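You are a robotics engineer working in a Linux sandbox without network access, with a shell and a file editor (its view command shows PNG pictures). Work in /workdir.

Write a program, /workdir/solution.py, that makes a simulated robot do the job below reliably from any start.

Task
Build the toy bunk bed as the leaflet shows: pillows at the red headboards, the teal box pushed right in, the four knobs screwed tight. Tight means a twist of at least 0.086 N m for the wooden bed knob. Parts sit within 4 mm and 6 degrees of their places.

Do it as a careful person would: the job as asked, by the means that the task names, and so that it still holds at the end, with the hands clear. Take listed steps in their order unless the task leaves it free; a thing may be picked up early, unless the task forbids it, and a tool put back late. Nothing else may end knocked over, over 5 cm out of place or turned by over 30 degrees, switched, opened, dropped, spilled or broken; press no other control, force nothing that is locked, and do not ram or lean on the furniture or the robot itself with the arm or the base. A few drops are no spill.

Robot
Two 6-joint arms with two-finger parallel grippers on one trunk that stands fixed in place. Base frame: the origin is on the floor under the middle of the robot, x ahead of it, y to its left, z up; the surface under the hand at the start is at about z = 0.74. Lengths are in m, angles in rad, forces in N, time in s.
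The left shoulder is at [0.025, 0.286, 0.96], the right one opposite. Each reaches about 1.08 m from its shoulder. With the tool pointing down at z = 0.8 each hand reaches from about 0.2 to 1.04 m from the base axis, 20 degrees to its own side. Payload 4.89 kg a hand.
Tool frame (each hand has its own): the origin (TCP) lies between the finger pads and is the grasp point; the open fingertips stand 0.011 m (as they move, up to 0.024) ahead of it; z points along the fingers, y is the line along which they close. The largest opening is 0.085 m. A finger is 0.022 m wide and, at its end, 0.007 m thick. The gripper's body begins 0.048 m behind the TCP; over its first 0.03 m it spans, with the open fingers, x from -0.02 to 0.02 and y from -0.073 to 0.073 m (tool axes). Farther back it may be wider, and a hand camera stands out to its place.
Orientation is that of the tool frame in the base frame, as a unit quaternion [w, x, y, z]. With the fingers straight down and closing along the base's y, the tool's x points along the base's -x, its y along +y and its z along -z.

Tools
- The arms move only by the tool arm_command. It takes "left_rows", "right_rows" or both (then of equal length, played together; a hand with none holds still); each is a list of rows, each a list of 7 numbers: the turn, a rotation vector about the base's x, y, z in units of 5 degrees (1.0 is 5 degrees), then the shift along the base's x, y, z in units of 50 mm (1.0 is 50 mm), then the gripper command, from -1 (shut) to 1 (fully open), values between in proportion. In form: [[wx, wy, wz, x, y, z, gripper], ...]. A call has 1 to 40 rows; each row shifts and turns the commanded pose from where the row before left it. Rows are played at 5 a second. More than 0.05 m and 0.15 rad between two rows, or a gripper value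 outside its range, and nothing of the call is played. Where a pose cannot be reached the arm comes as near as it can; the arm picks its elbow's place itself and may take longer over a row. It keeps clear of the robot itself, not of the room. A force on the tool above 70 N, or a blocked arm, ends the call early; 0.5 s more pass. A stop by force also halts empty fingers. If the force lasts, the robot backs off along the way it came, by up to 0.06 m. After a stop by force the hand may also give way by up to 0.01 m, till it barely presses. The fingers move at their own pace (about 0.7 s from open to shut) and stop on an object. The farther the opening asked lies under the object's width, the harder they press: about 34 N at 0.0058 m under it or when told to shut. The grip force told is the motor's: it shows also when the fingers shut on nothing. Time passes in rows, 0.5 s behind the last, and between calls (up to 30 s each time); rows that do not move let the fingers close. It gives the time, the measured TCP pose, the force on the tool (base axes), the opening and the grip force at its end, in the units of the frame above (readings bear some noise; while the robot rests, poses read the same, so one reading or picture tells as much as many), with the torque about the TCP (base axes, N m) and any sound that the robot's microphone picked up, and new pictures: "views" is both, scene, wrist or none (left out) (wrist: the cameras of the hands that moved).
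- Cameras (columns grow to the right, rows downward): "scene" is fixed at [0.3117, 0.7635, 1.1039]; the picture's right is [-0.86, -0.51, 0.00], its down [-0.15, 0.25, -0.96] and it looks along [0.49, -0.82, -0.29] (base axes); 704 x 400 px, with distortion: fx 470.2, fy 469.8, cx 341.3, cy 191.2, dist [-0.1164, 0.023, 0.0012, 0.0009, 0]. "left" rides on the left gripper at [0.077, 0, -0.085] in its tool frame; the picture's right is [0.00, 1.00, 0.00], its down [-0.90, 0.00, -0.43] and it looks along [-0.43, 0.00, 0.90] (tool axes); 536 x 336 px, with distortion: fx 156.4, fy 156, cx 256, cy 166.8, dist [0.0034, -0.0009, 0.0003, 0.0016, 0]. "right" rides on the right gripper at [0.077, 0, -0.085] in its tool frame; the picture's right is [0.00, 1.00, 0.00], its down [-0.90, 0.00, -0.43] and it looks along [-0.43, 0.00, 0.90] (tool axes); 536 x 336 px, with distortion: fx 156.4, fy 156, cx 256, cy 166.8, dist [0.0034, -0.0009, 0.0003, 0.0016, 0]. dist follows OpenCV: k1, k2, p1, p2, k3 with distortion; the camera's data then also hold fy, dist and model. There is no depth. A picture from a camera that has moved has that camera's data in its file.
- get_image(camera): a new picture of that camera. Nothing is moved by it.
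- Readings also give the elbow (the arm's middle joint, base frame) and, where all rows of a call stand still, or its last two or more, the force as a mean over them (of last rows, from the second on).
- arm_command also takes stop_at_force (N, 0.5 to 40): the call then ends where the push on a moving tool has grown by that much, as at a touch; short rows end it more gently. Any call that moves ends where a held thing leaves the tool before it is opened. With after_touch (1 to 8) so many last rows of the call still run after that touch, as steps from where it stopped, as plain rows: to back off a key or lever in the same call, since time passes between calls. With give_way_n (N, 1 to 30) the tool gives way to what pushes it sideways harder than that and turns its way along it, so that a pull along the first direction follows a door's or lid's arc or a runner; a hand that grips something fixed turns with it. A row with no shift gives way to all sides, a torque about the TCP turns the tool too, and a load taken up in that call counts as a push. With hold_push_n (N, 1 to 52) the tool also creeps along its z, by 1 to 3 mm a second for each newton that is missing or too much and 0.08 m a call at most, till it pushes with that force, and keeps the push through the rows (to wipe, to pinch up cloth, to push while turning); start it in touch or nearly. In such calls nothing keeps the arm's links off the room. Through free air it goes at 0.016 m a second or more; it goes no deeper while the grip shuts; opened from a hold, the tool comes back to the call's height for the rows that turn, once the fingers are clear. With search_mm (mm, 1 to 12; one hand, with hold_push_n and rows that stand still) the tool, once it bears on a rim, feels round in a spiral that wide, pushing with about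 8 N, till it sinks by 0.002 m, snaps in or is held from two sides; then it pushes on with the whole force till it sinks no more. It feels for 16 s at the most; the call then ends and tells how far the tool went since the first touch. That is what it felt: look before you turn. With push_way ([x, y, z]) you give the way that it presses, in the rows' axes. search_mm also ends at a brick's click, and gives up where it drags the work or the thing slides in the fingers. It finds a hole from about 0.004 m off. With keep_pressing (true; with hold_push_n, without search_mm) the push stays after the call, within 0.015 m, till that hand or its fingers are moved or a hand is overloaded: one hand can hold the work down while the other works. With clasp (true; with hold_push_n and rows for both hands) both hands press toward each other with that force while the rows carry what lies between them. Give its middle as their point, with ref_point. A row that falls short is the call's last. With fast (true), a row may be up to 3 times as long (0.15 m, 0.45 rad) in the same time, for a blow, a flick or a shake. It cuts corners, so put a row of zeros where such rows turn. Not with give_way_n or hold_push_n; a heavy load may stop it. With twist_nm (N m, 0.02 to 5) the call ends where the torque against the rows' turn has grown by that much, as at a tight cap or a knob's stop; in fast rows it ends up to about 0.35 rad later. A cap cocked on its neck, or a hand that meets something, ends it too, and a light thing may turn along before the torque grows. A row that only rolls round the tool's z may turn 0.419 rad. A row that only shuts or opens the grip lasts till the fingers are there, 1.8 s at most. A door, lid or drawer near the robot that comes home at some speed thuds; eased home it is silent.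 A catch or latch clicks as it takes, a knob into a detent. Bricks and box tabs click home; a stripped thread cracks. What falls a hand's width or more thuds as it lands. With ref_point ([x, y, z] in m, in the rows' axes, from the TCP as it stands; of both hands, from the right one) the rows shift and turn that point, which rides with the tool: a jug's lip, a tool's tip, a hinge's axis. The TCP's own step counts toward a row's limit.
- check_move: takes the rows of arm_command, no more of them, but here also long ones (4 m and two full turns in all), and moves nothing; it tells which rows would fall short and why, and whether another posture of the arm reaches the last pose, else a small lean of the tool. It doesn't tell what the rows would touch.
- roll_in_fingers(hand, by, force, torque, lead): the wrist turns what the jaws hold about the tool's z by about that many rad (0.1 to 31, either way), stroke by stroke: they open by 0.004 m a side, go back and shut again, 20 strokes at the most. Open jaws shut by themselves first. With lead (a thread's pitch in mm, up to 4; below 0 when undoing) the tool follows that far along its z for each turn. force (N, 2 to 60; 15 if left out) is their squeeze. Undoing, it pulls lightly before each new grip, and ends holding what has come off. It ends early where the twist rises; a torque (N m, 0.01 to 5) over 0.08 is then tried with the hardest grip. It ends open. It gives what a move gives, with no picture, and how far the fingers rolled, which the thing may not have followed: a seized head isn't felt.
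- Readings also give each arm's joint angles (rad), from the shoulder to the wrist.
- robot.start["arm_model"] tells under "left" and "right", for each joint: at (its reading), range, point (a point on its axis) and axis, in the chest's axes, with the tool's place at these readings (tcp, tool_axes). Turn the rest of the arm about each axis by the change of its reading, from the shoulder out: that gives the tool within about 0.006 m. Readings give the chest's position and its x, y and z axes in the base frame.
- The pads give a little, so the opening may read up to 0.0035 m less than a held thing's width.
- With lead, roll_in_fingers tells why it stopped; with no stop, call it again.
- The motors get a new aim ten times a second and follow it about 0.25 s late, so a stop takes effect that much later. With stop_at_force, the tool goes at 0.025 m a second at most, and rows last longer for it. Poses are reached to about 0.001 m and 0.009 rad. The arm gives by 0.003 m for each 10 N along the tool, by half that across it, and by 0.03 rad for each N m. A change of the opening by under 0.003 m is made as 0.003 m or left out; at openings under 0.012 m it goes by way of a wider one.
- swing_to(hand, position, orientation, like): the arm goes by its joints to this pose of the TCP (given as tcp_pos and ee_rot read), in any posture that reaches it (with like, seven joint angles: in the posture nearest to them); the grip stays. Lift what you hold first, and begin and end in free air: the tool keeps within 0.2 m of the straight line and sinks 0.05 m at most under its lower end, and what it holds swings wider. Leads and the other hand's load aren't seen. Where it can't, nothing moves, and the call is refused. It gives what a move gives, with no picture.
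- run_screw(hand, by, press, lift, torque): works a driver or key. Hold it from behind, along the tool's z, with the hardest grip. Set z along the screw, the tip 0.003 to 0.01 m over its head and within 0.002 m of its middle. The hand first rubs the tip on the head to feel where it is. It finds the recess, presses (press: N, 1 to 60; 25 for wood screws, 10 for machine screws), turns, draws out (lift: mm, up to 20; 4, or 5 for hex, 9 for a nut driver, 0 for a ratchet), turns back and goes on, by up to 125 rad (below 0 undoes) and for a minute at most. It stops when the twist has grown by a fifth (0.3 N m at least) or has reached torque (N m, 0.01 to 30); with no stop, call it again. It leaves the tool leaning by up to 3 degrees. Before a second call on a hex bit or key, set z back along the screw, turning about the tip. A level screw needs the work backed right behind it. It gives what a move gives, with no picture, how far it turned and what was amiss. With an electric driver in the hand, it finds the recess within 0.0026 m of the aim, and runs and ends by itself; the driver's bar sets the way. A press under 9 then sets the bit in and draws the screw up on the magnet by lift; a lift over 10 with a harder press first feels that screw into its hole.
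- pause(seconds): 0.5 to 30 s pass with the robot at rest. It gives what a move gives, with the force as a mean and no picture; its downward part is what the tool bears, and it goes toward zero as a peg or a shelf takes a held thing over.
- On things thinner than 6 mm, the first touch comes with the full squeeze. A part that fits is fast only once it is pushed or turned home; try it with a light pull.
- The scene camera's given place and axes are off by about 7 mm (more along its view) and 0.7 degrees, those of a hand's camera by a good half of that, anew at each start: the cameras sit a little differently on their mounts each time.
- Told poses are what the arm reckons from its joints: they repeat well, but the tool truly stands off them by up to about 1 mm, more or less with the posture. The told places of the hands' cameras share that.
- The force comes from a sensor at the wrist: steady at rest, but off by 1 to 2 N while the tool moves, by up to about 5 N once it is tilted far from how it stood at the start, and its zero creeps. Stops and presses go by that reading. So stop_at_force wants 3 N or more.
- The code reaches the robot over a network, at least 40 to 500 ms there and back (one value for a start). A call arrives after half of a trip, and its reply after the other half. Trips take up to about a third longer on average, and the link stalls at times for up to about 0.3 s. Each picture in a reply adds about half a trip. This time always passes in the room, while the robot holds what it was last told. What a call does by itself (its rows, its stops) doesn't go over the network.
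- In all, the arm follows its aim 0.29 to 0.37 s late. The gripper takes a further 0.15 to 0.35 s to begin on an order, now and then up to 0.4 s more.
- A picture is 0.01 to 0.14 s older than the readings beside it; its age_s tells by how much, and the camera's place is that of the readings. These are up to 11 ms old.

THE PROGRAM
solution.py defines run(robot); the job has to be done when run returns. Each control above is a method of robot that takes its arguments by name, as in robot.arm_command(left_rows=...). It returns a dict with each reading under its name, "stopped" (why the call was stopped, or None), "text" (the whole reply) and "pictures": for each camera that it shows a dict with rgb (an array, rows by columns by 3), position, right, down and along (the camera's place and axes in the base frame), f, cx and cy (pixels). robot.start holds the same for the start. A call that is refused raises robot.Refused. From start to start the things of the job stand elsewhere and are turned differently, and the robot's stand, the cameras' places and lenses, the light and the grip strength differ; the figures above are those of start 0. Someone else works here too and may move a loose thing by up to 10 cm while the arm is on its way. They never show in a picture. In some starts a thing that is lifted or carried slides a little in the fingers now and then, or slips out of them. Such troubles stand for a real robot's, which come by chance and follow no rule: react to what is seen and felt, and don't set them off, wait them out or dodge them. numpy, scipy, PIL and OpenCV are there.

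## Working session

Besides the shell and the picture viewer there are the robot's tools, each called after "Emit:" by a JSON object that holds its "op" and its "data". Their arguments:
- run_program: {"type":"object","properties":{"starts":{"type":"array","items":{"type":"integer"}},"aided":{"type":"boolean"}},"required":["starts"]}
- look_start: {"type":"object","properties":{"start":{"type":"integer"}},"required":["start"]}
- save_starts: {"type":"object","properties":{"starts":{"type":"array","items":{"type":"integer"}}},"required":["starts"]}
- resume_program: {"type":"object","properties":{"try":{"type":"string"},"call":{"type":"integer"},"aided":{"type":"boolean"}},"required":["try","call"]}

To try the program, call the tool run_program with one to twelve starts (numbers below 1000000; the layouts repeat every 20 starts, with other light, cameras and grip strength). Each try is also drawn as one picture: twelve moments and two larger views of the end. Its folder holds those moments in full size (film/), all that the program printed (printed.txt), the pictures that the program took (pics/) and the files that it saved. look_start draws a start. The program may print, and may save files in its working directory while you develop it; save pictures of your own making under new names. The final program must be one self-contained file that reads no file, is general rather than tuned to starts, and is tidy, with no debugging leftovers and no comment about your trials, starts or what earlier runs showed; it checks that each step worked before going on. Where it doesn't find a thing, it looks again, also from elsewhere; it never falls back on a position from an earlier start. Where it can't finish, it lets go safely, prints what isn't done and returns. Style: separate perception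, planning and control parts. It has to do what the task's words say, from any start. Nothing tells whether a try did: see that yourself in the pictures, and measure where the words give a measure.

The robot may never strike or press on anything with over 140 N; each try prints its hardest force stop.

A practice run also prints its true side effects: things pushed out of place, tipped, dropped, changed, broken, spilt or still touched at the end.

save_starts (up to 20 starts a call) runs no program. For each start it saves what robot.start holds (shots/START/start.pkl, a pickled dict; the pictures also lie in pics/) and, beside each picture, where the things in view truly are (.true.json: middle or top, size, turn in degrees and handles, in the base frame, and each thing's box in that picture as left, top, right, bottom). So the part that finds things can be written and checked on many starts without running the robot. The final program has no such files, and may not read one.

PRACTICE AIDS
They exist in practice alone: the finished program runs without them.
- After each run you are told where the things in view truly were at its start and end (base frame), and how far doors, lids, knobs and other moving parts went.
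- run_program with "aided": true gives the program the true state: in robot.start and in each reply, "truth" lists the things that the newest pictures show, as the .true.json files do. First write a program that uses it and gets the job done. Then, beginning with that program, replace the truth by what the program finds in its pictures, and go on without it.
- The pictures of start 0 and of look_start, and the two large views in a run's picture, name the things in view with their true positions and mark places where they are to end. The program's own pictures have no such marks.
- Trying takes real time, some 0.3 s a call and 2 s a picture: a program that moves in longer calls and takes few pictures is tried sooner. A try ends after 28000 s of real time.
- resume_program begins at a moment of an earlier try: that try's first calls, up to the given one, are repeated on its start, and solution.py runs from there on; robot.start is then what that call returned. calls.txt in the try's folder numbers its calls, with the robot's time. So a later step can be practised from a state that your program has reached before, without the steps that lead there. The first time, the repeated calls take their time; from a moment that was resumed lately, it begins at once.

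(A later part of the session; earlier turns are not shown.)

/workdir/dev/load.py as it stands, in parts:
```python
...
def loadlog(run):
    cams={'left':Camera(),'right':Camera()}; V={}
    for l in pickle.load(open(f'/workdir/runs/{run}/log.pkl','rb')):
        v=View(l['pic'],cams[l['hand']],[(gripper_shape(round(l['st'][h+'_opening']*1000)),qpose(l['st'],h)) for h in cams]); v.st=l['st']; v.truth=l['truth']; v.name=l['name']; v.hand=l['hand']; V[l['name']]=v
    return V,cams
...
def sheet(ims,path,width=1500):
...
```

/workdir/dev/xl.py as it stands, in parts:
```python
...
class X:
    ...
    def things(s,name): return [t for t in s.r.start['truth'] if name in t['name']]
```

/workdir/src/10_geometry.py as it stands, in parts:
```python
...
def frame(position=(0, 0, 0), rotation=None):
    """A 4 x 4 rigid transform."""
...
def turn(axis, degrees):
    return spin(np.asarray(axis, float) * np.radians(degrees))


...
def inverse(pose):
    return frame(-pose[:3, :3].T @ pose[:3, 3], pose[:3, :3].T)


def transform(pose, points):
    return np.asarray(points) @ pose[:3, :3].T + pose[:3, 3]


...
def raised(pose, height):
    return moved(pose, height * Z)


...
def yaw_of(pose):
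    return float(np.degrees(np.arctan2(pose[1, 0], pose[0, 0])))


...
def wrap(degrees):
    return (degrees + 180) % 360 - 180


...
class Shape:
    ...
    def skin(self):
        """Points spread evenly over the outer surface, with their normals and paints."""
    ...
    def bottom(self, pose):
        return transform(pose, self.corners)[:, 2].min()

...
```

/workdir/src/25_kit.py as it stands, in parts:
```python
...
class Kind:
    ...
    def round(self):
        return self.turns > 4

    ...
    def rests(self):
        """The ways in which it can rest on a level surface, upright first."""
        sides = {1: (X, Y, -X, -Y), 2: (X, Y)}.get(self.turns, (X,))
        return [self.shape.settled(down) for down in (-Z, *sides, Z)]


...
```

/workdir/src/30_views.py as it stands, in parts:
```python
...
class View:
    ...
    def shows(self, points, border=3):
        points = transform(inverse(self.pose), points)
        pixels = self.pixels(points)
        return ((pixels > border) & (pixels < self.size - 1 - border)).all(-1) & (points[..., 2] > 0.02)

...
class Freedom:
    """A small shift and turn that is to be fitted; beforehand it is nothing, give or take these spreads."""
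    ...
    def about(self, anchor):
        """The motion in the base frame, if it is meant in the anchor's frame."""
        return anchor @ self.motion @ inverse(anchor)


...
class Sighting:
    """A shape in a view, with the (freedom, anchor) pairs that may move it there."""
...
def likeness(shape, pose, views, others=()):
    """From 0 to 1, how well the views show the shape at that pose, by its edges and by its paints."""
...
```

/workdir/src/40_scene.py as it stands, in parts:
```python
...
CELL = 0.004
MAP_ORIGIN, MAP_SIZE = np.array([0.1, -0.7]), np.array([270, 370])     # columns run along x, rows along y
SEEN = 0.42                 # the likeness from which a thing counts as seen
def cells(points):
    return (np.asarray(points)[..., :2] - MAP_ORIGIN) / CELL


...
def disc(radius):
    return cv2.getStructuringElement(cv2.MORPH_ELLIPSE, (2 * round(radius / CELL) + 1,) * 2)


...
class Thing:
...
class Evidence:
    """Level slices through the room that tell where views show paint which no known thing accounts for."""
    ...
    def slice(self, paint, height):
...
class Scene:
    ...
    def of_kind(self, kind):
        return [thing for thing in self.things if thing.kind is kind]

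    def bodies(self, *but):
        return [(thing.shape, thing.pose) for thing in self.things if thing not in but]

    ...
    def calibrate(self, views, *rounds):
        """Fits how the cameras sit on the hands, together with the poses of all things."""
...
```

```bash
cd /workdir && cat src/40_scene.py src/50_arm.py
```

```text
# ======================================================================================
# Perception: the things on the table
# ======================================================================================

CELL = 0.004
MAP_ORIGIN, MAP_SIZE = np.array([0.1, -0.7]), np.array([270, 370])     # columns run along x, rows along y
SEEN = 0.42                 # the likeness from which a thing counts as seen


def cells(points):
    return (np.asarray(points)[..., :2] - MAP_ORIGIN) / CELL


def read_map(chart, points):
    index = np.clip(np.round(cells(points)), 0, MAP_SIZE - 1).astype(int)
    return chart[index[..., 1], index[..., 0]]


def blank_map():
    return np.zeros(MAP_SIZE[::-1], np.float32)


def disc(radius):
    return cv2.getStructuringElement(cv2.MORPH_ELLIPSE, (2 * round(radius / CELL) + 1,) * 2)


def lay_flat(view, image, height):
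    """A picture laid on the map of the level plane at a height."""
    to_camera = inverse(view.pose)
    plane = np.column_stack([to_camera[:3, :2] * CELL, transform(to_camera, (*MAP_ORIGIN, height))])
    lens = np.array([[view.focal[0], 0, view.centre[0]], [0, view.focal[1], view.centre[1]], [0, 0, 1]])
    flat = cv2.warpPerspective(image, lens @ plane, MAP_SIZE, flags=cv2.INTER_LINEAR | cv2.WARP_INVERSE_MAP)
    ahead = plane[2, 0] * np.arange(MAP_SIZE[0]) > -plane[2, 2] - plane[2, 1] * np.arange(MAP_SIZE[1])[:, None]
    return flat * ahead


class Thing:
    def __init__(self, kind, pose):
        self.kind, self.shape, self.pose = kind, kind.shape, pose
        self.base = None        # the part of the bed that it is fitted to

    @property
    def middle(self):
        return transform(self.pose, self.shape.middle)


class Evidence:
    """Level slices through the room that tell where views show paint which no known thing accounts for."""

    def __init__(self, views, things):
        self.views, self.slices = views, {}
        self.covers, self.explained = [], []
        bodies = [(transform(thing.pose, solid.points), solid.paint) for thing in things for solid in thing.shape.solids]
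        for view in views:
            cover, explained = np.zeros(view.rgb.shape[:2], np.float32), np.zeros(view.paints.shape, np.uint8)
            for points, paint in sorted(bodies, key=lambda body: body[0][:, 2].max()):
                view.fill(cover, points, points[:, 2].max())
                view.fill(explained[paint], points, 1)
            for shape, pose in view.blockers:
                for solid in shape.solids:
                    view.fill(cover, transform(pose, solid.points), np.inf)
            self.covers.append(cover)
            self.explained.append(explained)

    def slice(self, paint, height):
        height = round(height / 0.006) * 0.006
        if (paint, height) not in self.slices:
            total, count = blank_map(), blank_map() + 0.3
            for view, cover, explained in zip(self.views, self.covers, self.explained):
                open_to_view = (cover < height + 0.006).astype(np.float32)
                fresh = view.paints[paint] * (1 - np.float32(0.8) * explained[paint])
                total += lay_flat(view, fresh * open_to_view, height)
                count += lay_flat(view, open_to_view, height)
            self.slices[paint, height] = (total / count) ** 2
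        return self.slices[paint, height]

    def guesses(self, kind, rest, level, region, count):
        """The likeliest (score, pose) pairs for a kind that rests in one way at a height, in a region of the map."""
        points, paints, weights = template(kind.shape, rest)
        reach = int(norm(points[:, :2], axis=1).max() / CELL) + 2
        left, top, width, height = cv2.boundingRect(region)
        layers = [np.pad(self.slice(paint, level + z), reach)[top:, left:][:height + 2 * reach, :width + 2 * reach]
                  * np.float32(weight) for paint, z, weight in zip(paints, points[:, 2], weights)]
        sweep = 360 / (kind.turns if abs(rest[2, 2]) > 0.9 else 1)
        yaws = np.linspace(0, sweep, int(np.ceil(sweep / np.clip(100 / reach, 6, 30))), endpoint=False)
        scores = np.zeros((len(yaws), height, width), np.float32)
        for score, yaw in zip(scores, yaws):
            offsets = np.round(transform(turn(Z, yaw), points)[:, :2] / CELL).astype(int) + reach
            for layer, (column, row) in zip(layers, offsets):
                score += layer[row:row + height, column:column + width]
        scores *= region[top:top + height, left:left + width]
        found, apart = [], max(reach // 2, 4)
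        for _ in range(count):
            index, row, column = best = np.unravel_index(scores.argmax(), scores.shape)
            place = frame((*(MAP_ORIGIN + CELL * np.array([left + column, top + row])), level))
            found.append((scores[best], place @ turn(Z, yaws[index]) @ rest))
            alike = np.abs(wrap(yaws - yaws[index])) < 85
            scores[alike, max(row - apart, 0):row + apart + 1, max(column - apart, 0):column + apart + 1] = 0
        return found


def template(shape, rest):
    """Weighted points that should show a paint, and points around them that should not."""
    points, normals, paints = shape.skin
    points, normals = transform(rest, points), normals @ rest[:3, :3].T
    showing = (normals[:, 2] > -0.1) & (points[:, 2] > 0.002)
    kinds, areas = np.unique(paints[showing], return_counts=True)
    rows = []
    for paint, share in zip(kinds, np.sqrt(areas) / np.sqrt(areas).sum()):
        own = showing & (paints == paint)
        inside = (points - 0.002 * normals)[own][:int(10 + 30 * share)]
        around = (points + 0.007 * normals)[own & (normals[:, 2] < 0.6)]
        around = around[shape.gap(transform(inverse(rest), around)) > 0.005][:int(8 + 24 * share)]
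        rows += [(point, paint, share / len(inside)) for point in inside]
        rows += [(point, paint, -0.8 * share / len(around)) for point in around]
    return [np.array(column) for column in zip(*rows)]


class Scene:
    """What is known about the things on the table."""

    def __init__(self):
        self.things = []
        self.table_votes = blank_map()

    def of_kind(self, kind):
        return [thing for thing in self.things if thing.kind is kind]

    def bodies(self, *but):
        return [(thing.shape, thing.pose) for thing in self.things if thing not in but]

    def move(self, thing, pose):
        """Notes a thing's new pose; what is fitted to it goes along."""
        for rider in self.things:
            if rider.base is thing:
                self.move(rider, pose @ inverse(thing.pose) @ rider.pose)
        thing.pose = pose

    def heights(self, *but):
        """A map of the height of the known things."""
        chart = blank_map() + TABLE_HEIGHT
        solids = [transform(pose, solid.points) for shape, pose in self.bodies(*but) for solid in shape.solids]
        for points in sorted(solids, key=lambda corners: corners[:, 2].max()):
            fill_hull(chart, cells(points), points[:, 2].max())
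        return chart

    def note_table(self, views):
        """Notes where the table shows, or is covered by known things only."""
        for view in views:
            bare = (lay_flat(view, view.paints[TABLE], TABLE_HEIGHT) > 0.6).astype(np.uint8)
            self.table_votes += cv2.morphologyEx(bare, cv2.MORPH_OPEN, disc(0.004))
        self.table_votes += 2 * (self.heights() > TABLE_HEIGHT + MM)

    def unknown(self):
        """A map of how far each place lies inside what isn't known to be table: the leaflet, other furniture."""
        known = cv2.morphologyEx((self.table_votes >= 2).astype(np.uint8), cv2.MORPH_CLOSE, disc(0.016))
        known = cv2.morphologyEx(known, cv2.MORPH_OPEN, disc(0.024))
        return CELL * cv2.distanceTransform(1 - known, cv2.DIST_L2, 5)

    def search(self, kind, views, count=1, near=None, upright=True):
        """Looks for up to that many more things of a kind, upright or else toppled, and notes them."""
        evidence, heights = Evidence(views, self.things), np.round((self.heights() - TABLE_HEIGHT) / MM)
        wanted = np.ones(heights.shape, np.uint8)
        if near is not None:
            wanted = cv2.circle(0 * wanted, cells(near).astype(int), round(0.2 / CELL), 1, -1)
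        rests = [raised(kind.rests[0], -kind.peg * MM)] if upright else kind.rests[0 if kind.peg else 1:]
        guesses = []
        for level, area in zip(*np.unique(heights, return_counts=True)):
            region = cv2.dilate((heights == level).astype(np.uint8), disc(0.008)) & wanted
            if area * CELL ** 2 > 0.003 and region.any() and (kind.pinches or level == 0):
                for rest in rests:
                    guesses += evidence.guesses(kind, rest, TABLE_HEIGHT + level * MM, region, count + 2)
        guesses = sorted(guesses, key=lambda guess: -guess[0])[:2 * count + 4]
        fits = [self.fitted(kind, pose, views, (8, 8, 3), (2, 2, 8)) for score, pose in guesses
                if score > max(0.06, 0.4 * guesses[0][0])]
        if getattr(self, "debug", 0): print("   ", kind.name, [round(float(g[0]), 2) for g in guesses], [round(f[0], 2) for f in fits])
        found = []
        for match, pose in sorted(fits, key=lambda pair: -pair[0]):
            if match > SEEN and len(found) < count and not self.occupied(kind.shape, pose):
                found.append(Thing(kind, pose))
                self.things.append(found[-1])
        return found

    def occupied(self, shape, pose):
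        """Whether a shape at that pose would lie largely inside a known part."""
        points = transform(pose, (shape.skin[0] - 2 * MM * shape.skin[1])[:200])
        return any((body.gap(transform(inverse(place), points)) < 0).mean() > 0.3 for body, place in self.bodies())

    def fitted(self, kind, pose, views, mm, degrees, *but):
        """The likeness and the pose after fitting a guess to the nearest views."""
        middle, others = transform(pose, kind.shape.middle), self.bodies(*but)
        views = sorted((view for view in views if view.shows(middle)), key=lambda v: norm(v.pose[:3, 3] - middle))[:4]
        freedom = Freedom(mm, degrees)
        sightings = [Sighting(kind.shape, pose, view, others, [(freedom, frame(middle))]) for view in views]
        fit(sightings, (4, 3, 2), (2, 1.5))
        pose = freedom.about(frame(middle)) @ pose
        return likeness(kind.shape, pose, views, others), pose

    def calibrate(self, views, *rounds):
        """Fits how the cameras sit on the hands, together with the poses of all things."""
        mounts = {view.camera: Freedom((4, 4, 8), 0.6) for view in views}
        freedoms = {thing: Freedom((6, 6, 0.3), (0.1, 0.1, 4)) for thing in self.things}
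        fit([Sighting(thing.shape, thing.pose, view, self.bodies(thing),
                      [(freedom, frame(thing.middle)), (mounts[view.camera], view.pose)])
             for thing, freedom in freedoms.items() for view in views], *rounds)
        for thing, freedom in freedoms.items():
            thing.pose = freedom.about(frame(thing.middle)) @ thing.pose
        for camera, mount in mounts.items():
            camera.correction = camera.correction @ inverse(mount.motion)
# ======================================================================================
# Planning: the arms' reach
# ======================================================================================

FINGERS_DOWN = turn(Y, 180)
ROLL_LIMIT = 172


def hand_pose(position, heading=0.0, pitch=0.0):
    """A tool pose whose camera looks along a heading; pitch tips the fingers that way from straight down."""
    return frame(position) @ turn(Z, heading) @ turn(Y, -pitch) @ FINGERS_DOWN


@dataclass
class Posture:
    angles: np.ndarray      # swing of the shoulder, pitch and lean of the wrist, roll of the tool (degrees)
    elbow: float            # bend of the elbow (degrees)
    chain: np.ndarray       # shoulder, elbow, three wrist points and the hand's root

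    @staticmethod
    def orientation(angles):
        swing, pitch, lean, roll = angles
        return turn(Z, swing) @ turn(Y, pitch) @ turn(X, lean) @ turn(Z, roll) @ FINGERS_DOWN

    def spine(self):
        """Points along the forearm and the wrist."""
        return np.vstack([np.linspace(a, b, 6) for a, b in zip(self.chain[1:], self.chain[2:])])


class Kinematics:
    """One arm's inverse kinematics, elbow up and wrist down."""

    def __init__(self, start, side):
        chest = frame(start["chest position"], np.array(start["chest axes"]).T)
        model = start["arm_model"][side]
        base, _, _, elbow, wrist, knuckle, flange = transform(chest, model["point"])
        lateral = chest[:3, :3] @ model["axis"][1]
        tool_z = chest[:3, :3] @ np.array(model["tool_axes"])[2]
        centre = flange + tool_z * (tool_z @ (knuckle - flange))
        self.base = base
        self.upper_arm, self.forearm = norm(elbow - base), norm(wrist - elbow)
        self.offset, self.wrist = lateral @ (knuckle - base), norm(centre - knuckle)
        self.hand = norm(transform(chest, model["tcp"]) - centre)

    def posture(self, pose):
        """The posture that reaches a tool pose with room to spare, or None."""
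        centre = pose[:3, 3] - self.hand * pose[:3, 2]
        across = centre - self.base
        if norm(across[:2]) < 0.22:
            return None
        swing = np.degrees(np.arctan2(across[1], across[0]) - np.arcsin(self.offset / norm(across[:2])))
        wrist_turn = (turn(Z, -swing) @ pose @ FINGERS_DOWN)[:3, :3]
        pitch, lean, roll = np.degrees([np.arctan2(wrist_turn[0, 2], wrist_turn[2, 2]),
                                        np.arcsin(np.clip(-wrist_turn[1, 2], -1, 1)),
                                        np.arctan2(wrist_turn[1, 0], wrist_turn[1, 1])])
        outward, lateral = turn(Z, swing)[:3, :2].T
        knuckle = centre - self.wrist * (turn(Z, swing) @ turn(Y, pitch))[:3, 0]
        wrist = knuckle - self.offset * lateral
        out, up = outward @ (wrist - self.base), wrist[2] - self.base[2]
        a, b = self.upper_arm, self.forearm
        bend = np.arccos(np.clip((out * out + up * up - a * a - b * b) / (2 * a * b), -1, 1))
        shoulder = np.arctan2(out, up) - np.arctan2(b * np.sin(bend), a + b * np.cos(bend))
        fold = np.degrees(shoulder + bend) - pitch
        if not (18 < np.degrees(bend) < 152 and 25 < fold < 203 and abs(lean) < 72 and abs(roll) < ROLL_LIMIT):
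            return None
        elbow = self.base + a * (np.sin(shoulder) * outward + np.cos(shoulder) * Z)
        chain = np.array([self.base, elbow, wrist, knuckle, centre, centre + 0.06 * pose[:3, 2]])
        return Posture(np.array([swing, pitch, lean, roll]), float(np.degrees(bend)), chain)

    def path(self, start, goal, stride=0.04, stride_degrees=7.0):
        """Poses along a straight line, turning the way the wrist can."""
        first, last = self.posture(start), self.posture(goal)
        by_joints = first is not None and last is not None and norm(last.angles - first.angles) > 20
        sweep = np.abs(last.angles - first.angles).sum() if by_joints else degrees_between(start, goal)
        count = int(max(1, np.ceil(distance(start, goal) / stride), np.ceil(sweep / stride_degrees)))
        poses = []
        for share in np.arange(1, count + 1) / count:
            if by_joints:
                rotation = Posture.orientation(first.angles + share * (last.angles - first.angles))
            else:
                rotation = spin(share * rotvec_between(start, goal)) @ start
            poses.append(frame(start[:3, 3] + share * (goal[:3, 3] - start[:3, 3]), rotation[:3, :3]))
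        return poses
```

```bash
cd /workdir && cat dev/load.py dev/t2.py dev/ref.py; cat solution.py
```

```text
import glob,pickle,time,sys,os
for _f in sorted(f[9:] for f in glob.glob('/workdir/src/*.py')):
    exec(compile(open('/workdir/'+_f).read(),_f,'exec'))
np.set_printoptions(precision=3,suppress=True,linewidth=170)
def qpose(st,h):
    q=st[h+'_ee_rot']; return frame(st[h+'_tcp_pos'],Rotation.from_quat([*q[1:],q[0]]).as_matrix())
def loadlog(run):
    cams={'left':Camera(),'right':Camera()}; V={}
    for l in pickle.load(open(f'/workdir/runs/{run}/log.pkl','rb')):
        v=View(l['pic'],cams[l['hand']],[(gripper_shape(round(l['st'][h+'_opening']*1000)),qpose(l['st'],h)) for h in cams]); v.st=l['st']; v.truth=l['truth']; v.name=l['name']; v.hand=l['hand']; V[l['name']]=v
    return V,cams
def truthpose(t,shape):
    return frame(t['centre'])@turn(Z,t['yaw'])@frame(-shape.middle)
def overlay(view,shape,pose,sc=4,others=(),pad=12,found=True,size=None):
    o=outline(shape,pose,view,others)
    px=view.project(transform(pose,shape.corners)); lo=np.clip(px.min(0)-pad,0,view.size-2).astype(int); hi=np.clip(px.max(0)+pad,lo+2,view.size).astype(int)
    if size: sc=min(size[0]/(hi-lo)[0],size[1]/(hi-lo)[1],8)
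    im=cv2.resize(view.rgb[lo[1]:hi[1],lo[0]:hi[0],::-1].astype(np.uint8),None,fx=sc,fy=sc,interpolation=cv2.INTER_CUBIC)
    P=lambda p:tuple(np.round(((p-lo+0.5)*sc-0.5)*16).astype(int))
    for p,a,_ in zip(*o.drawn(pose,view)): cv2.line(im,P(p-a*.5),P(p+a*.5),(255,0,255),1,cv2.LINE_AA,4)
    cv2.putText(im,getattr(view,'name',''),(3,12),0,0.4,(0,0,255),1)
    return im
def sheet(ims,path,width=1500):
    rows=[[]]
    for m in ims:
        if sum(k.shape[1] for k in rows[-1])+m.shape[1]>width and rows[-1]: rows.append([])
        rows[-1].append(m)
    rows=[np.hstack([cv2.copyMakeBorder(m,0,max(k.shape[0] for k in r)-m.shape[0],0,2,0) for m in r]) for r in rows]
    W=max(r.shape[1] for r in rows)
    cv2.imwrite(path,np.vstack([cv2.copyMakeBorder(r,0,2,0,W-r.shape[1],0) for r in rows]))
__name__='x'; exec(open('/workdir/dev/ref.py').read())
REF=pickle.load(open('/workdir/dev/ref.pkl','rb'))
KN={'lower':LOWER_BUNK,'rack':RACK,'board':PLAIN_BOARD,'upper':UPPER_BUNK,'blue':BLUE_MATTRESS,'yellow':YELLOW_MATTRESS,'box':BOX,'ladder':LADDER,'long':LONG_RAIL,'short':SHORT_RAIL,'post':POST,'knob':KNOB}
def err(t,th):
    c=[p for m,p in th if KN[m] is t.kind]; p=min(c,key=lambda p:distance(p,t.pose))
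    return round(norm(transform(p,t.shape.middle)-t.middle)*1000,1),round(tilt_of(t.pose) if t.kind.round else min(degrees_between(p@s,t.pose) for s in t.kind.symmetries),1)
for n in map(int,sys.argv[1:]):
    V,cams=loadlog(f'019_start{n}'); V=list(V.values()); th,cc=REF[n]
    for k in cams: cams[k].correction=cc[k]
    sc=Scene(); sc.debug=1; print(n)
    for k,kind in KN.items():
        t=time.process_time(); f=sc.search(kind,V[4:12],4 if k in('post','knob') else 1); print('      ',round(time.process_time()-t,1),'s',*['%s/%s'%err(x,th) for x in f])
exec(open('/workdir/dev/load.py').read())
SH={'lower':lower_bunk_shape(),'upper':upper_bunk_shape(),'blue':mattress_shape(BLUE),'yellow':mattress_shape(YELLOW),'post':post_shape(),'long':rail_shape(56),'short':rail_shape(30),'ladder':ladder_shape(),'box':box_shape(),'knob':knob_shape(),
    'rack':Shape([block(115,145,(0,23),BOARD)]),'board':Shape([block(109.5,145,(0,9),BOARD)])}
def seeded(V):
    T=max((v.truth for v in V),key=len); th=[]
    for t in T:
        k=[k for k in SH if k in t['name'] and 'board' not in t['name']]
        if k: th.append([k[0],truthpose(t,SH[k[0]])])
    g=lambda k:[p for n,p in th if n==k]
    posts=np.array([p[:3,3] for p in g('post')]); d=posts[-1]-posts[0]
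    R=frame((*posts.mean(0)[:2],0.74))@turn(Z,np.degrees(np.arctan2(d[1],d[0])))@shift(25,-122); th.append(['rack',R])
    u,y=g('upper')[0][:3,3],g('yellow')[0][:3,3]; d=u-y
    th.append(['board',frame((*y[:2],0.74))@turn(Z,np.degrees(np.arctan2(d[1],d[0]))-90)@shift(0,13)])
    return th
def adjust(V,cams,th,rounds,which=None):
    F=[Freedom((3,3,0.5),(0.1,0.1,1.5) if n!='blue' else 2) for n,p in th]; C={c:Freedom(4,0.5) for c in cams.values()}; S=[]
    for (n,p),f in zip(th,F):
        if which and n not in which: continue
        oth=[(SH[m],q) for m,q in th if q is not p and m not in('rack','board')]
        for v in V: S.append(Sighting(SH[n],p,v,oth,[(f,p),(C[v.camera],v.pose)]))
    fit(S,*rounds)
    for t,f in zip(th,F): t[1]=f.about(t[1])@t[1]
    for c,f in C.items(): c.correction=c.correction@inverse(f.motion)
def cs(c): return f'{c.correction[:3,3]*1000} {np.degrees(rotvec_between(np.eye(4),c.correction))}'
if __name__=='__main__':
  out={}
  for n in range(20,30):
    V,cams=loadlog(f'019_start{n}'); V=list(V.values()); th=seeded(V); th0=[p for _,p in th]; t=time.time()
    adjust(V,cams,th,[(6,4,3,2)],('lower','upper','yellow','blue','box','rack'))
    adjust(V,cams,th,[(3,2,1.5,1.5)])
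    print(n,round(time.time()-t,1),*[cs(c) for c in cams.values()])
    D=np.array([(p-q)[:3,3]*1000 for (_,p),q in zip(th,th0)]); print('   ',D[:-2].mean(0),D[:-2].std(0),D[-2:].ravel())
    out[n]=(th,{k:c.correction for k,c in cams.items()})
  pickle.dump(out,open('/workdir/dev/ref.pkl','wb'))
exec(open('/workdir/dev/xh.py').read())
def run(robot):
    t0=time.time()
    L,R=hands(robot)
    def both(a,b):
        P=[[h.pose]+h.kin.path(h.pose,g,0.045,8) for h,g in((L,a),(R,b))]
        n=max(map(len,P)); P=[p+[p[-1]]*(n-len(p)+1) for p in P]
        rows=[[[*map(float,np.degrees(rotvec_between(a,b))/5),*map(float,(b-a)[:3,3]/0.05),1.0] for a,b in zip(p,p[1:])] for p in P]
        for i in range(0,n,40): L.call('arm_command',left_rows=rows[0][i:i+40],right_rows=rows[1][i:i+40])
        for h,g in((L,a),(R,b)):
            if distance(h.pose,g)>0.004: print('short',h.side,distance(h.pose,g))
            h.pic()
    L.pic(); R.pic()
    both(hand_pose((0.5,0.22,1.08),0,12),hand_pose((0.5,-0.15,1.08),0,12))
    b=[t for t in robot.start['truth'] if 'lower' in t['name']][0]['centre']; bx=min(b[0],0.76)
    for x,dy,z,hd,p in((bx-0.10,0.2,1.02,0,15),(bx,0.2,1.02,-90,0),(bx+0.06,0.2,1.04,0,-18),(bx,0.18,1.02,90,-8),(0.40,0.17,1.02,0,-5)):
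        both(*[hand_pose((x,b[1]+s*dy,z),s*hd,p) for s in(1,-1)])
    print('real',t0%10000,time.time()%10000)
```

```bash
cd /workdir && cat dev/xh.py && cat dev/logsheet.py dev/mont.py && ls runs/019_start20 runs/018_start9 && cat runs/018_start9/calls.txt | tail -20
```

```text
exec(open('/workdir/dev/load.py').read())
class XH:
    """experiment hand"""
    LOG=[]
    def __init__(s,robot,side,shared):
        s.r=robot; s.side=side; s.sh=shared; s.kin=Kinematics(pickle.load(open('/workdir/shots/0/start.pkl','rb')),side); s.cam=Camera()
        s.g=-1 if s.v('grasp_force')>10 else min(1,s.v('opening')/0.0425-1); s.seen=None
    def v(s,k): return s.sh['st'][s.side+'_'+k]
    @property
    def pose(s): return qpose(s.sh['st'],s.side)
    def call(s,fn,**k):
        st=s.sh['st']=getattr(s.r,fn)(**k)
        ex=[l for l in st['text'].split('\n') if not l.startswith(('left_','right_','chest','clock','left joints','right joints'))]
        if ex: print('    >',' | '.join(ex).replace('the force on the tool changed by as much as was asked','FORCE').replace("; the commanded pose now lies on the row's line, as far along as the tool got",'')[:420])
        return st
    def rows(s,rows,**k): return s.call('arm_command',**{s.side+'_rows':[[float(x) for x in r] for r in rows]},**k)
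    def follow(s,poses,start=None,**k):
        P=[s.pose if start is None else start]+poses
        rows=[[*np.degrees(rotvec_between(a,b))/5,*(b-a)[:3,3]/0.05,s.g] for a,b in zip(P,P[1:])]
        for i in range(0,len(rows),40):
            if s.rows(rows[i:i+40],**k)['stopped']: break
    def go(s,*goals,stride=0.04,**k):
        P=[s.pose]
        for g in goals: P+=s.kin.path(P[-1],g,stride)
        s.follow(P[1:],**k)
    def over(s,g,z=1.0,**k):
        a=s.pose.copy(); a[2,3]=max(z,a[2,3]); b=g.copy(); b[2,3]=max(z,b[2,3]); s.go(a,b,g,**k)
    def by(s,x=0,y=0,z=0,**k): s.go(shift(x,y,z)@s.pose,**k)
    def still(s,n=1,**k): return s.rows([[0]*6+[s.g]]*n,**k)
    def grip(s,w): s.g=float(np.clip(w/42.5-1,-1,1)); s.still()
    def show(s,t=''):
        P=s.pose; print(t,s.sh['st']['clock'],(P[:3,3]*1000).round(1),Rotation.from_matrix((P@FINGERS_DOWN)[:3,:3]).as_euler('ZYX',degrees=True).round(1),'F',s.v('force'),'T',s.v('wrist_torque'),'o',s.v('opening'),s.v('grasp_force'))
    def pic(s,name=''):
        r=s.r.get_image(camera=s.side); P=r['pictures'][s.side]; st=s.sh['st']
        v=View(P,s.cam,[(gripper_shape(round(st[h+'_opening']*1000)),qpose(st,h)) for h in('left','right')]); v.name=name; v.truth=r.get('truth')
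        XH.LOG.append(dict(name=name or str(len(XH.LOG)),hand=s.side,pic=P,truth=r.get('truth'),st={k:x for k,x in st.items() if k not in('pictures','text')}))
        pickle.dump(XH.LOG,open('log.pkl','wb')); return v
    def eye(s,target,heading,pitch,dist,z=0.97,name=''):
        R=hand_pose((0,0,0),heading,pitch); P=moved(R,np.array(target)-R[:3,:3]@(dist*np.array([-0.2,0,0.98])+CAMERA_MOUNT[:3,3]))
        s.over(P,z); s.still(); return s.pic(name)
def hands(robot):
    sh={'st':robot.start if 'left_tcp_pos' in robot.start else robot.pause(seconds=0.5)}; return XH(robot,'left',sh),XH(robot,'right',sh)
def tp(v,name,shape,k=0): return truthpose([t for t in v.truth if name in t['name']][k],shape)
def ps(P): return f'{(P[:3,3]*1000).round(2)} yaw {yaw_of(P):.2f} tilt {tilt_of(P):.2f}'
def calib(h,views,shape,P):
    for reaches in((8,6,4,3,2),(2,1.5,1.5)):
        c=h.cam.correction
        x=fit([Sighting(shape,v,lambda x,v=v:v.pose@inverse(nudged(v.pose,x[6:]))@displaced(P,x[:6],shape.middle)) for v in views],np.r_[spreads((10,10,5),(0.01,0.01,5)),spreads(5,0.5)],reaches)
        P=displaced(P,x[:6],shape.middle); h.cam.correction=nudged(c,x[6:])
    print('calib',h.side,h.cam.correction[:3,3]*1000,np.degrees(rotvec_between(np.eye(4),h.cam.correction)),ps(P)); return P
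LOW,UP,POST,KNOB,BOX,LAD=lower_bunk_shape(),upper_bunk_shape(),post_shape(),knob_shape(),box_shape(),ladder_shape()
FLAT=spreads((10,10,3),(0,0,5))
exec(open('/workdir/dev/load.py').read())
run=glob.glob(f'/workdir/runs/{sys.argv[1]}*')[0]; sc=float(sys.argv[2]); ims=[]
for l in pickle.load(open(run+'/log.pkl','rb')):
    if len(sys.argv)>3 and l['name'] not in sys.argv[3:]: continue
    m=cv2.resize(l['pic']['rgb'][:300,86:426,::-1],None,fx=sc,fy=sc,interpolation=cv2.INTER_CUBIC); cv2.putText(m,l['name'],(3,12),0,0.45,(0,0,255),1); ims.append(m)
sheet(ims,'/workdir/v/a.png',1560)
import sys,cv2,numpy as np,os
# usage: mont.py out cols scale [crop=x0,y0,x1,y1] files...
out,cols,sc=sys.argv[1],int(sys.argv[2]),float(sys.argv[3]); fs=sys.argv[4:]; crop=None
if fs[0].startswith('crop='): crop=list(map(int,fs.pop(0)[5:].split(',')))
ims=[]
for f in fs:
    m=cv2.imread(f)
    if crop: m=m[crop[1]:crop[3],crop[0]:crop[2]]
    m=cv2.resize(m,None,fx=sc,fy=sc,interpolation=cv2.INTER_CUBIC if sc>1 else cv2.INTER_AREA)
    t=os.path.basename(f)[:-4]
    if len(set(map(os.path.dirname,fs)))>1: t=[p for p in f.split('/') if 'start' in p or p.isdigit()][0]+' '+t
    cv2.putText(m,t,(4,14),0,0.45,(0,0,255),1); ims.append(m)
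H=max(m.shape[0] for m in ims); W=max(m.shape[1] for m in ims)
ims=[cv2.copyMakeBorder(m,0,H-m.shape[0],0,W-m.shape[1],0) for m in ims]
while len(ims)%cols: ims.append(np.zeros_like(ims[0]))
cv2.imwrite(out,np.vstack([np.hstack(ims[i:i+cols]) for i in range(0,len(ims),cols)]))
runs/018_start9:
calls.txt
film
film.png
log.pkl
pics
printed.txt
solution.py

runs/019_start20:
calls.txt
film
film.png
log.pkl
pics
printed.txt
solution.py
368 739.6 s arm_command
369 740.7 s arm_command
370 740.9 s get_image
371 744.9 s arm_command
372 746.7 s arm_command
373 748.3 s arm_command
374 750.0 s arm_command
375 756.0 s arm_command
376 757.0 s arm_command
377 757.2 s get_image
378 757.6 s get_image
379 759.1 s arm_command
380 761.6 s arm_command
381 763.0 s arm_command
382 764.6 s arm_command
383 782.0 s arm_command
384 783.8 s arm_command
385 785.1 s arm_command
386 785.3 s get_image
387 786.6 s arm_command
```

View /workdir/start0/pics/000_scene.png

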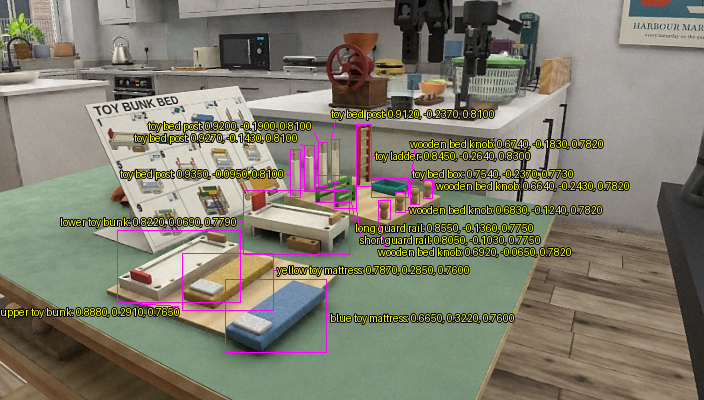

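```bash
cd /workdir && python3 -c "
exec(open('dev/load.py').read())
V,c=loadlog('019_start20')
ims=[]
for k,v in V.items():
    im=v.rgb[:,:,::-1].astype(np.uint8).copy(); cv2.putText(im,k,(3,12),0,0.4,(0,0,255),1); ims.append(im)
sheet(ims,'v/s20.png',1620)
"
```

```text
(no output)
```

View /workdir/v/s20.png

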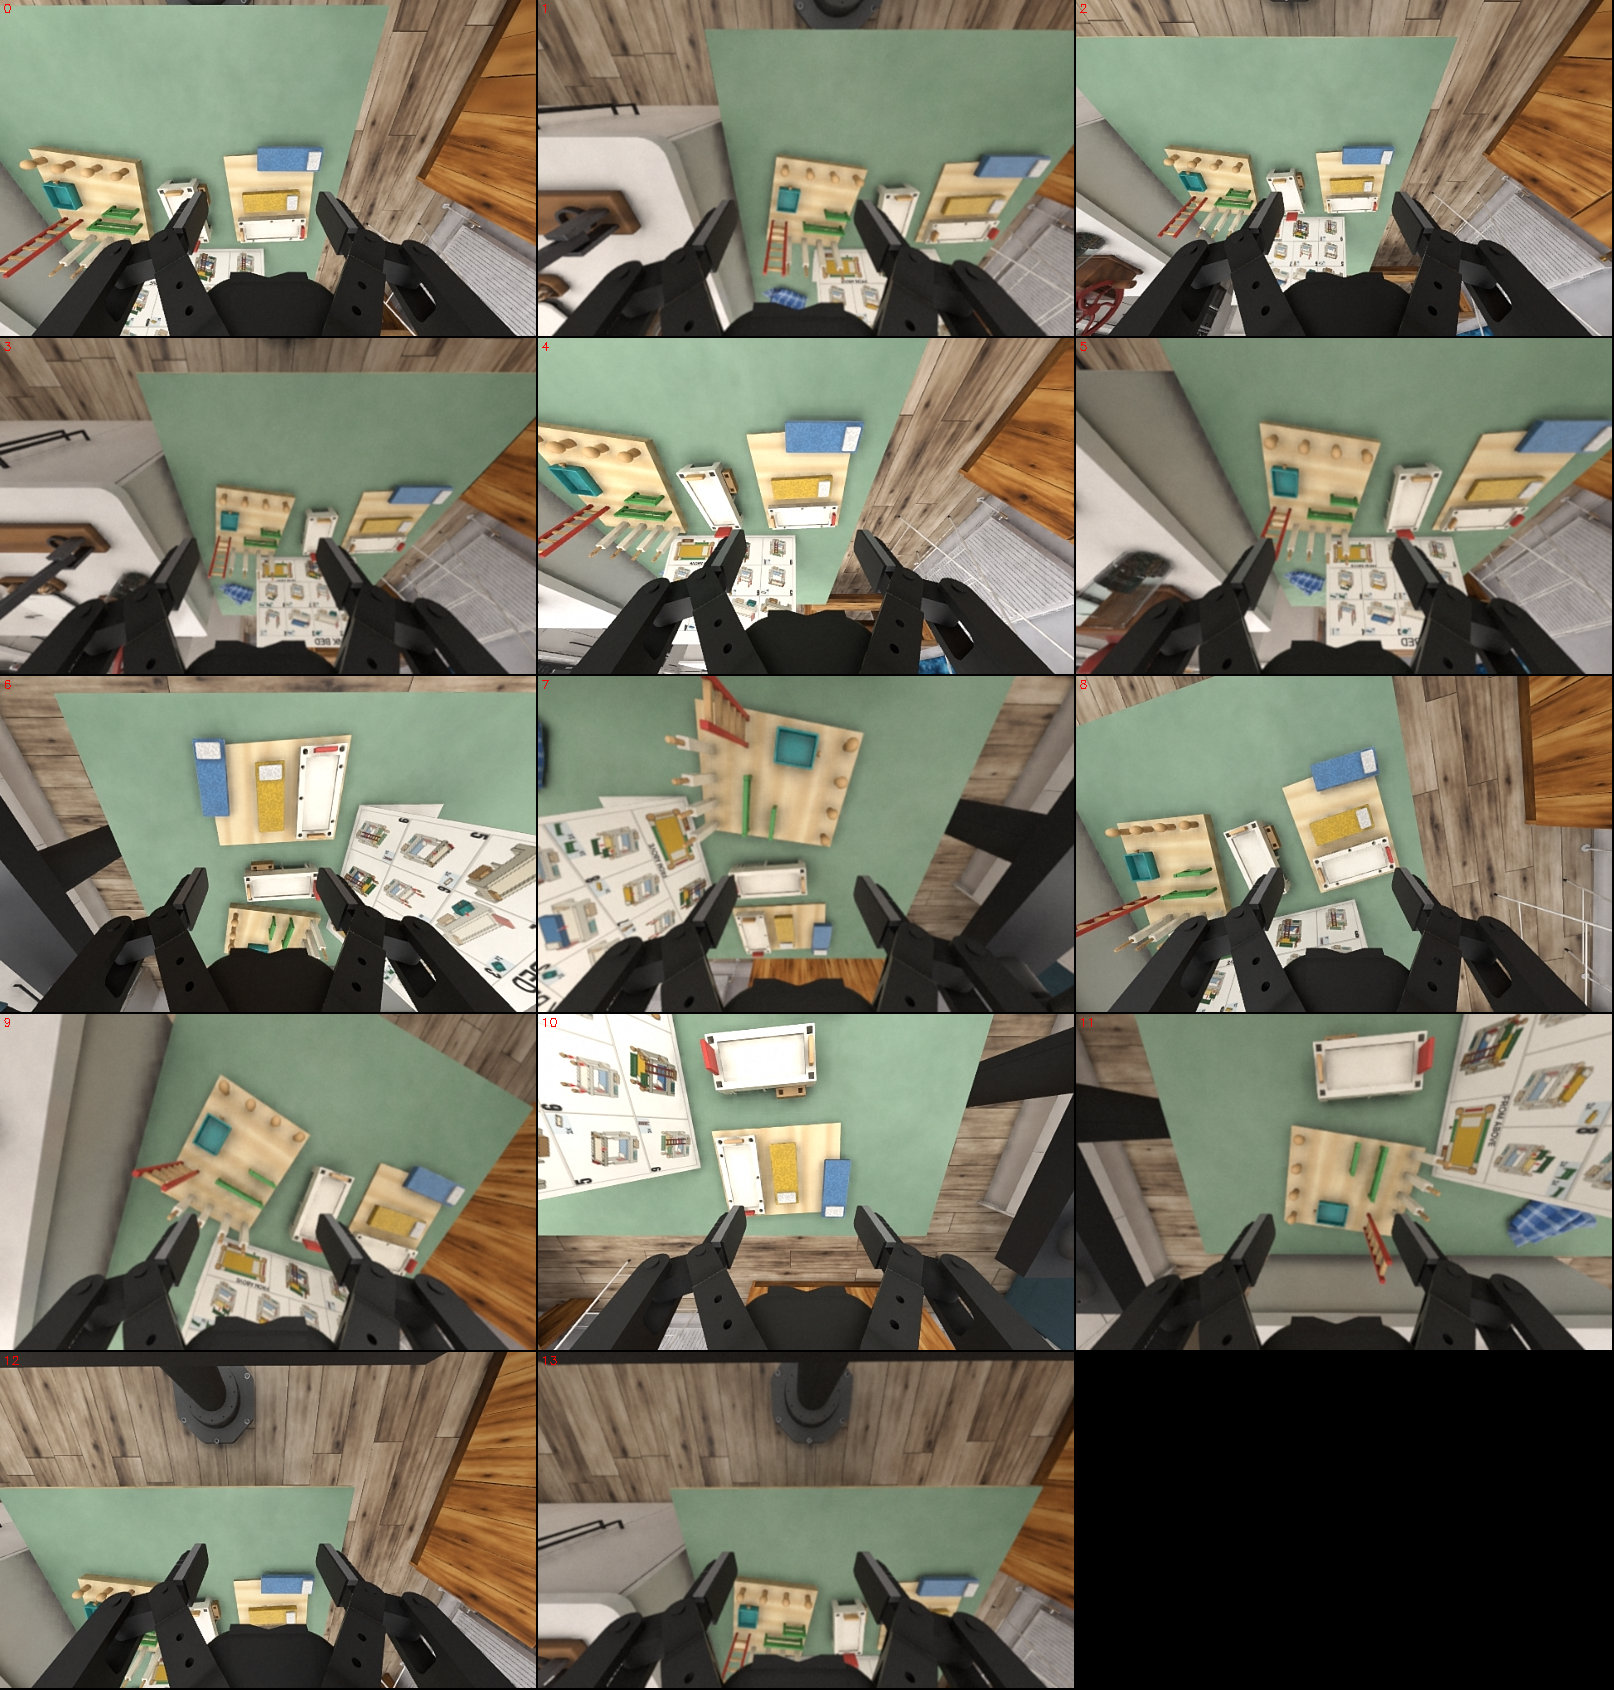

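```bash
cd /workdir && python3 - <<'EOF'
import re
s=open('src/40_scene.py').read()
a=s.index('    def guesses(self, kind, rest, level, region, count):')
b=s.index('class Scene:')
s=s[:a]+'''    def guesses(self, shape, rest, yaws, level, region, count):
        """The likeliest (score, pose) pairs for a shape that rests in one way at a height, in a region of the map."""
        points, paints, weights = template(shape, rest)
        reach = int(norm(points[:, :2], axis=1).max() / CELL) + 2
        left, top, width, height = cv2.boundingRect(region)
        layers = [np.pad(self.slice(paint, level + z), reach)[top:, left:][:height + 2 * reach, :width + 2 * reach]
                  * np.float32(weight) for paint, z, weight in zip(paints, points[:, 2], weights)]
        scores = np.zeros((len(yaws), height, width), np.float32)
        for score, yaw in zip(scores, yaws):
            offsets = np.round(transform(turn(Z, yaw), points)[:, :2] / CELL).astype(int) + reach
            for layer, (column, row) in zip(layers, offsets):
                score += layer[row:row + height, column:column + width]
        scores *= region[top:top + height, left:left + width]
        found, apart = [], max(reach // 2, 4)
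        for _ in range(count):
            index, row, column = best = np.unravel_index(scores.argmax(), scores.shape)
            place = frame((*(MAP_ORIGIN + CELL * np.array([left + column, top + row])), level))
            found.append((scores[best], place @ turn(Z, yaws[index]) @ rest))
            alike = np.abs(wrap(yaws - yaws[index])) < 85
            scores[alike, max(row - apart, 0):row + apart + 1, max(column - apart, 0):column + apart + 1] = 0
        return found


def template(shape, rest):
    """Weighted points that should show a paint, and points around them that should not."""
    points, normals, paints = shape.skin
    points, normals = transform(rest, points), normals @ rest[:3, :3].T
    showing = (normals[:, 2] > -0.1) & (points[:, 2] > 0.002)
    on_rim = (normals[:, 2] < 0.6) & (shape.gap(transform(inverse(rest), points + 0.007 * normals)) > 0.005)
    kinds, areas = np.unique(paints[showing], return_counts=True)
    rows = []
    for paint, share in zip(kinds, np.sqrt(areas) / np.sqrt(areas).sum()):
        own = showing & (paints == paint)
        rim = np.flatnonzero(own & on_rim)[:int(8 + 32 * share)]
        inside = np.concatenate([rim, np.flatnonzero(own)[-int(6 + 20 * share):]])
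        rows += [(points[k] - 0.003 * normals[k], paint, share / len(inside)) for k in inside]
        rows += [(points[k] + 0.007 * normals[k], paint, -0.8 * share / len(rim)) for k in rim]
    return [np.array(column) for column in zip(*rows)]


'''+s[b:]
a=s.index('    def search(self, kind')
b=s.index('    def calibrate(')
s=s[:a]+'''    def guesses(self, kind, views, count, near=None, toppled=False, but=()):
        """Poses in which the views may show a thing of a kind."""
        evidence = Evidence(views, [thing for thing in self.things if thing not in but])
        heights = np.round((self.heights(*but) - TABLE_HEIGHT) / MM)
        wanted = np.ones(heights.shape, np.uint8)
        if near is not None:
            wanted = cv2.circle(0 * wanted, cells(near).astype(int), round(0.15 / CELL), 1, -1)
        step = np.clip(0.4 / kind.shape.radius, 2, 30)
        if toppled:
            ways = [(rest, np.arange(0, 360, step)) for rest in kind.rests[0 if kind.peg else 1:]]
        elif kind.peg:
            ways = [(raised(kind.rests[0], -kind.peg * MM), yaw_of(rack.pose) + np.arange(0, 360 / kind.turns, 90))
                    for rack in self.of_kind(RACK)]
        else:
            ways = [(kind.rests[0], np.arange(0, 360 / kind.turns, step))]
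        guesses = []
        for level, area in zip(*np.unique(heights, return_counts=True)):
            region = cv2.dilate((heights == level).astype(np.uint8), disc(0.008)) & wanted
            if area * CELL ** 2 > 0.003 and region.any() and (kind.pinches or level == 0):
                for rest, yaws in ways:
                    guesses += evidence.guesses(kind.shape, rest, yaws, TABLE_HEIGHT + level * MM, region, count + 2)
        guesses = sorted(guesses, key=lambda guess: -guess[0])[:2 * count + (6 if toppled else 2)]
        return [pose for score, pose in guesses if score > max(0.06, 0.4 * guesses[0][0])]

    def search(self, kind, views, count=1):
        """Looks for things of a kind till that many are known."""
        missing = count - len(self.of_kind(kind))
        if missing:
            fits = [self.fitted(kind.shape, pose, views, (8, 8, 1), (1, 1, 8))
                    for pose in self.guesses(kind, views, missing)]
            if getattr(self, "debug", 0): print("   ", kind.name, [round(f[0], 2) for f in fits], end=' ')
            for match, pose in sorted(fits, key=lambda pair: -pair[0]):
                if match > SEEN and len(self.of_kind(kind)) < count and not self.occupied(kind.shape, pose):
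                    self.things.append(Thing(kind, pose))

    def occupied(self, shape, pose, but=()):
        """Whether a shape at that pose would lie largely inside a known thing."""
        points = transform(pose, (shape.skin[0] - 1.5 * MM * shape.skin[1])[:200])
        points = points[points[:, 2] > shape.bottom(pose) + 4 * MM]
        return any((body.gap(transform(inverse(place), points)) < 0).mean() > 0.2 for body, place in self.bodies(*but))

    def fitted(self, shape, pose, views, mm, degrees, but=()):
        """The likeness and the pose after fitting a guess to the nearest views."""
        middle, others = transform(pose, shape.middle), self.bodies(*but)
        views = sorted((view for view in views if view.shows(middle)), key=lambda v: norm(v.pose[:3, 3] - middle))[:4]
        freedom = Freedom(mm, degrees)
        fit([Sighting(shape, pose, view, others, [(freedom, frame(middle))]) for view in views], (5, 4, 3, 2), (2, 1.5))
        pose = freedom.about(frame(middle)) @ pose
        return likeness(shape, pose, views, others), pose

'''+s[b:]
s=s.replace('SEEN = 0.42 ','SEEN = 0.25 ')
open('src/40_scene.py','w').write(s)
s=open('dev/t2.py').read().replace("print('      ',round","print('',round")
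open('dev/t2.py','w').write(s)
EOF
export OMP_NUM_THREADS=1; (python3 dev/t2.py 20 21 22 23 24 > /tmp/a.txt 2>&1 &  python3 dev/t2.py 25 26 27 28 29 > /tmp/b.txt 2>&1; wait); cat /tmp/a.txt /tmp/b.txt | grep -v '^2' | sort -s -k1,2 | cut -c1-150 | sed 's/ \+/ /g;s/0\././g'
```

```text
 
 
 lower bunk [.7, .44, .27] Traceback (most recent call last):
 lower bunk [.75, .31, .36] Traceback (most recent call last):
 t=time.process_time(); f=sc.search(kind,V[4:12],4 if k in('post','knob') else 1); print('',round(time.process_time()-t,1),'s',*['%s/%s'%err(x,th) 
 t=time.process_time(); f=sc.search(kind,V[4:12],4 if k in('post','knob') else 1); print('',round(time.process_time()-t,1),'s',*['%s/%s'%err(x,th) 
 File "/workdir/dev/t2.py", line 12, in <module>
 File "/workdir/dev/t2.py", line 12, in <module>
TypeError: 'NoneType' object is not iterable
TypeError: 'NoneType' object is not iterable
```

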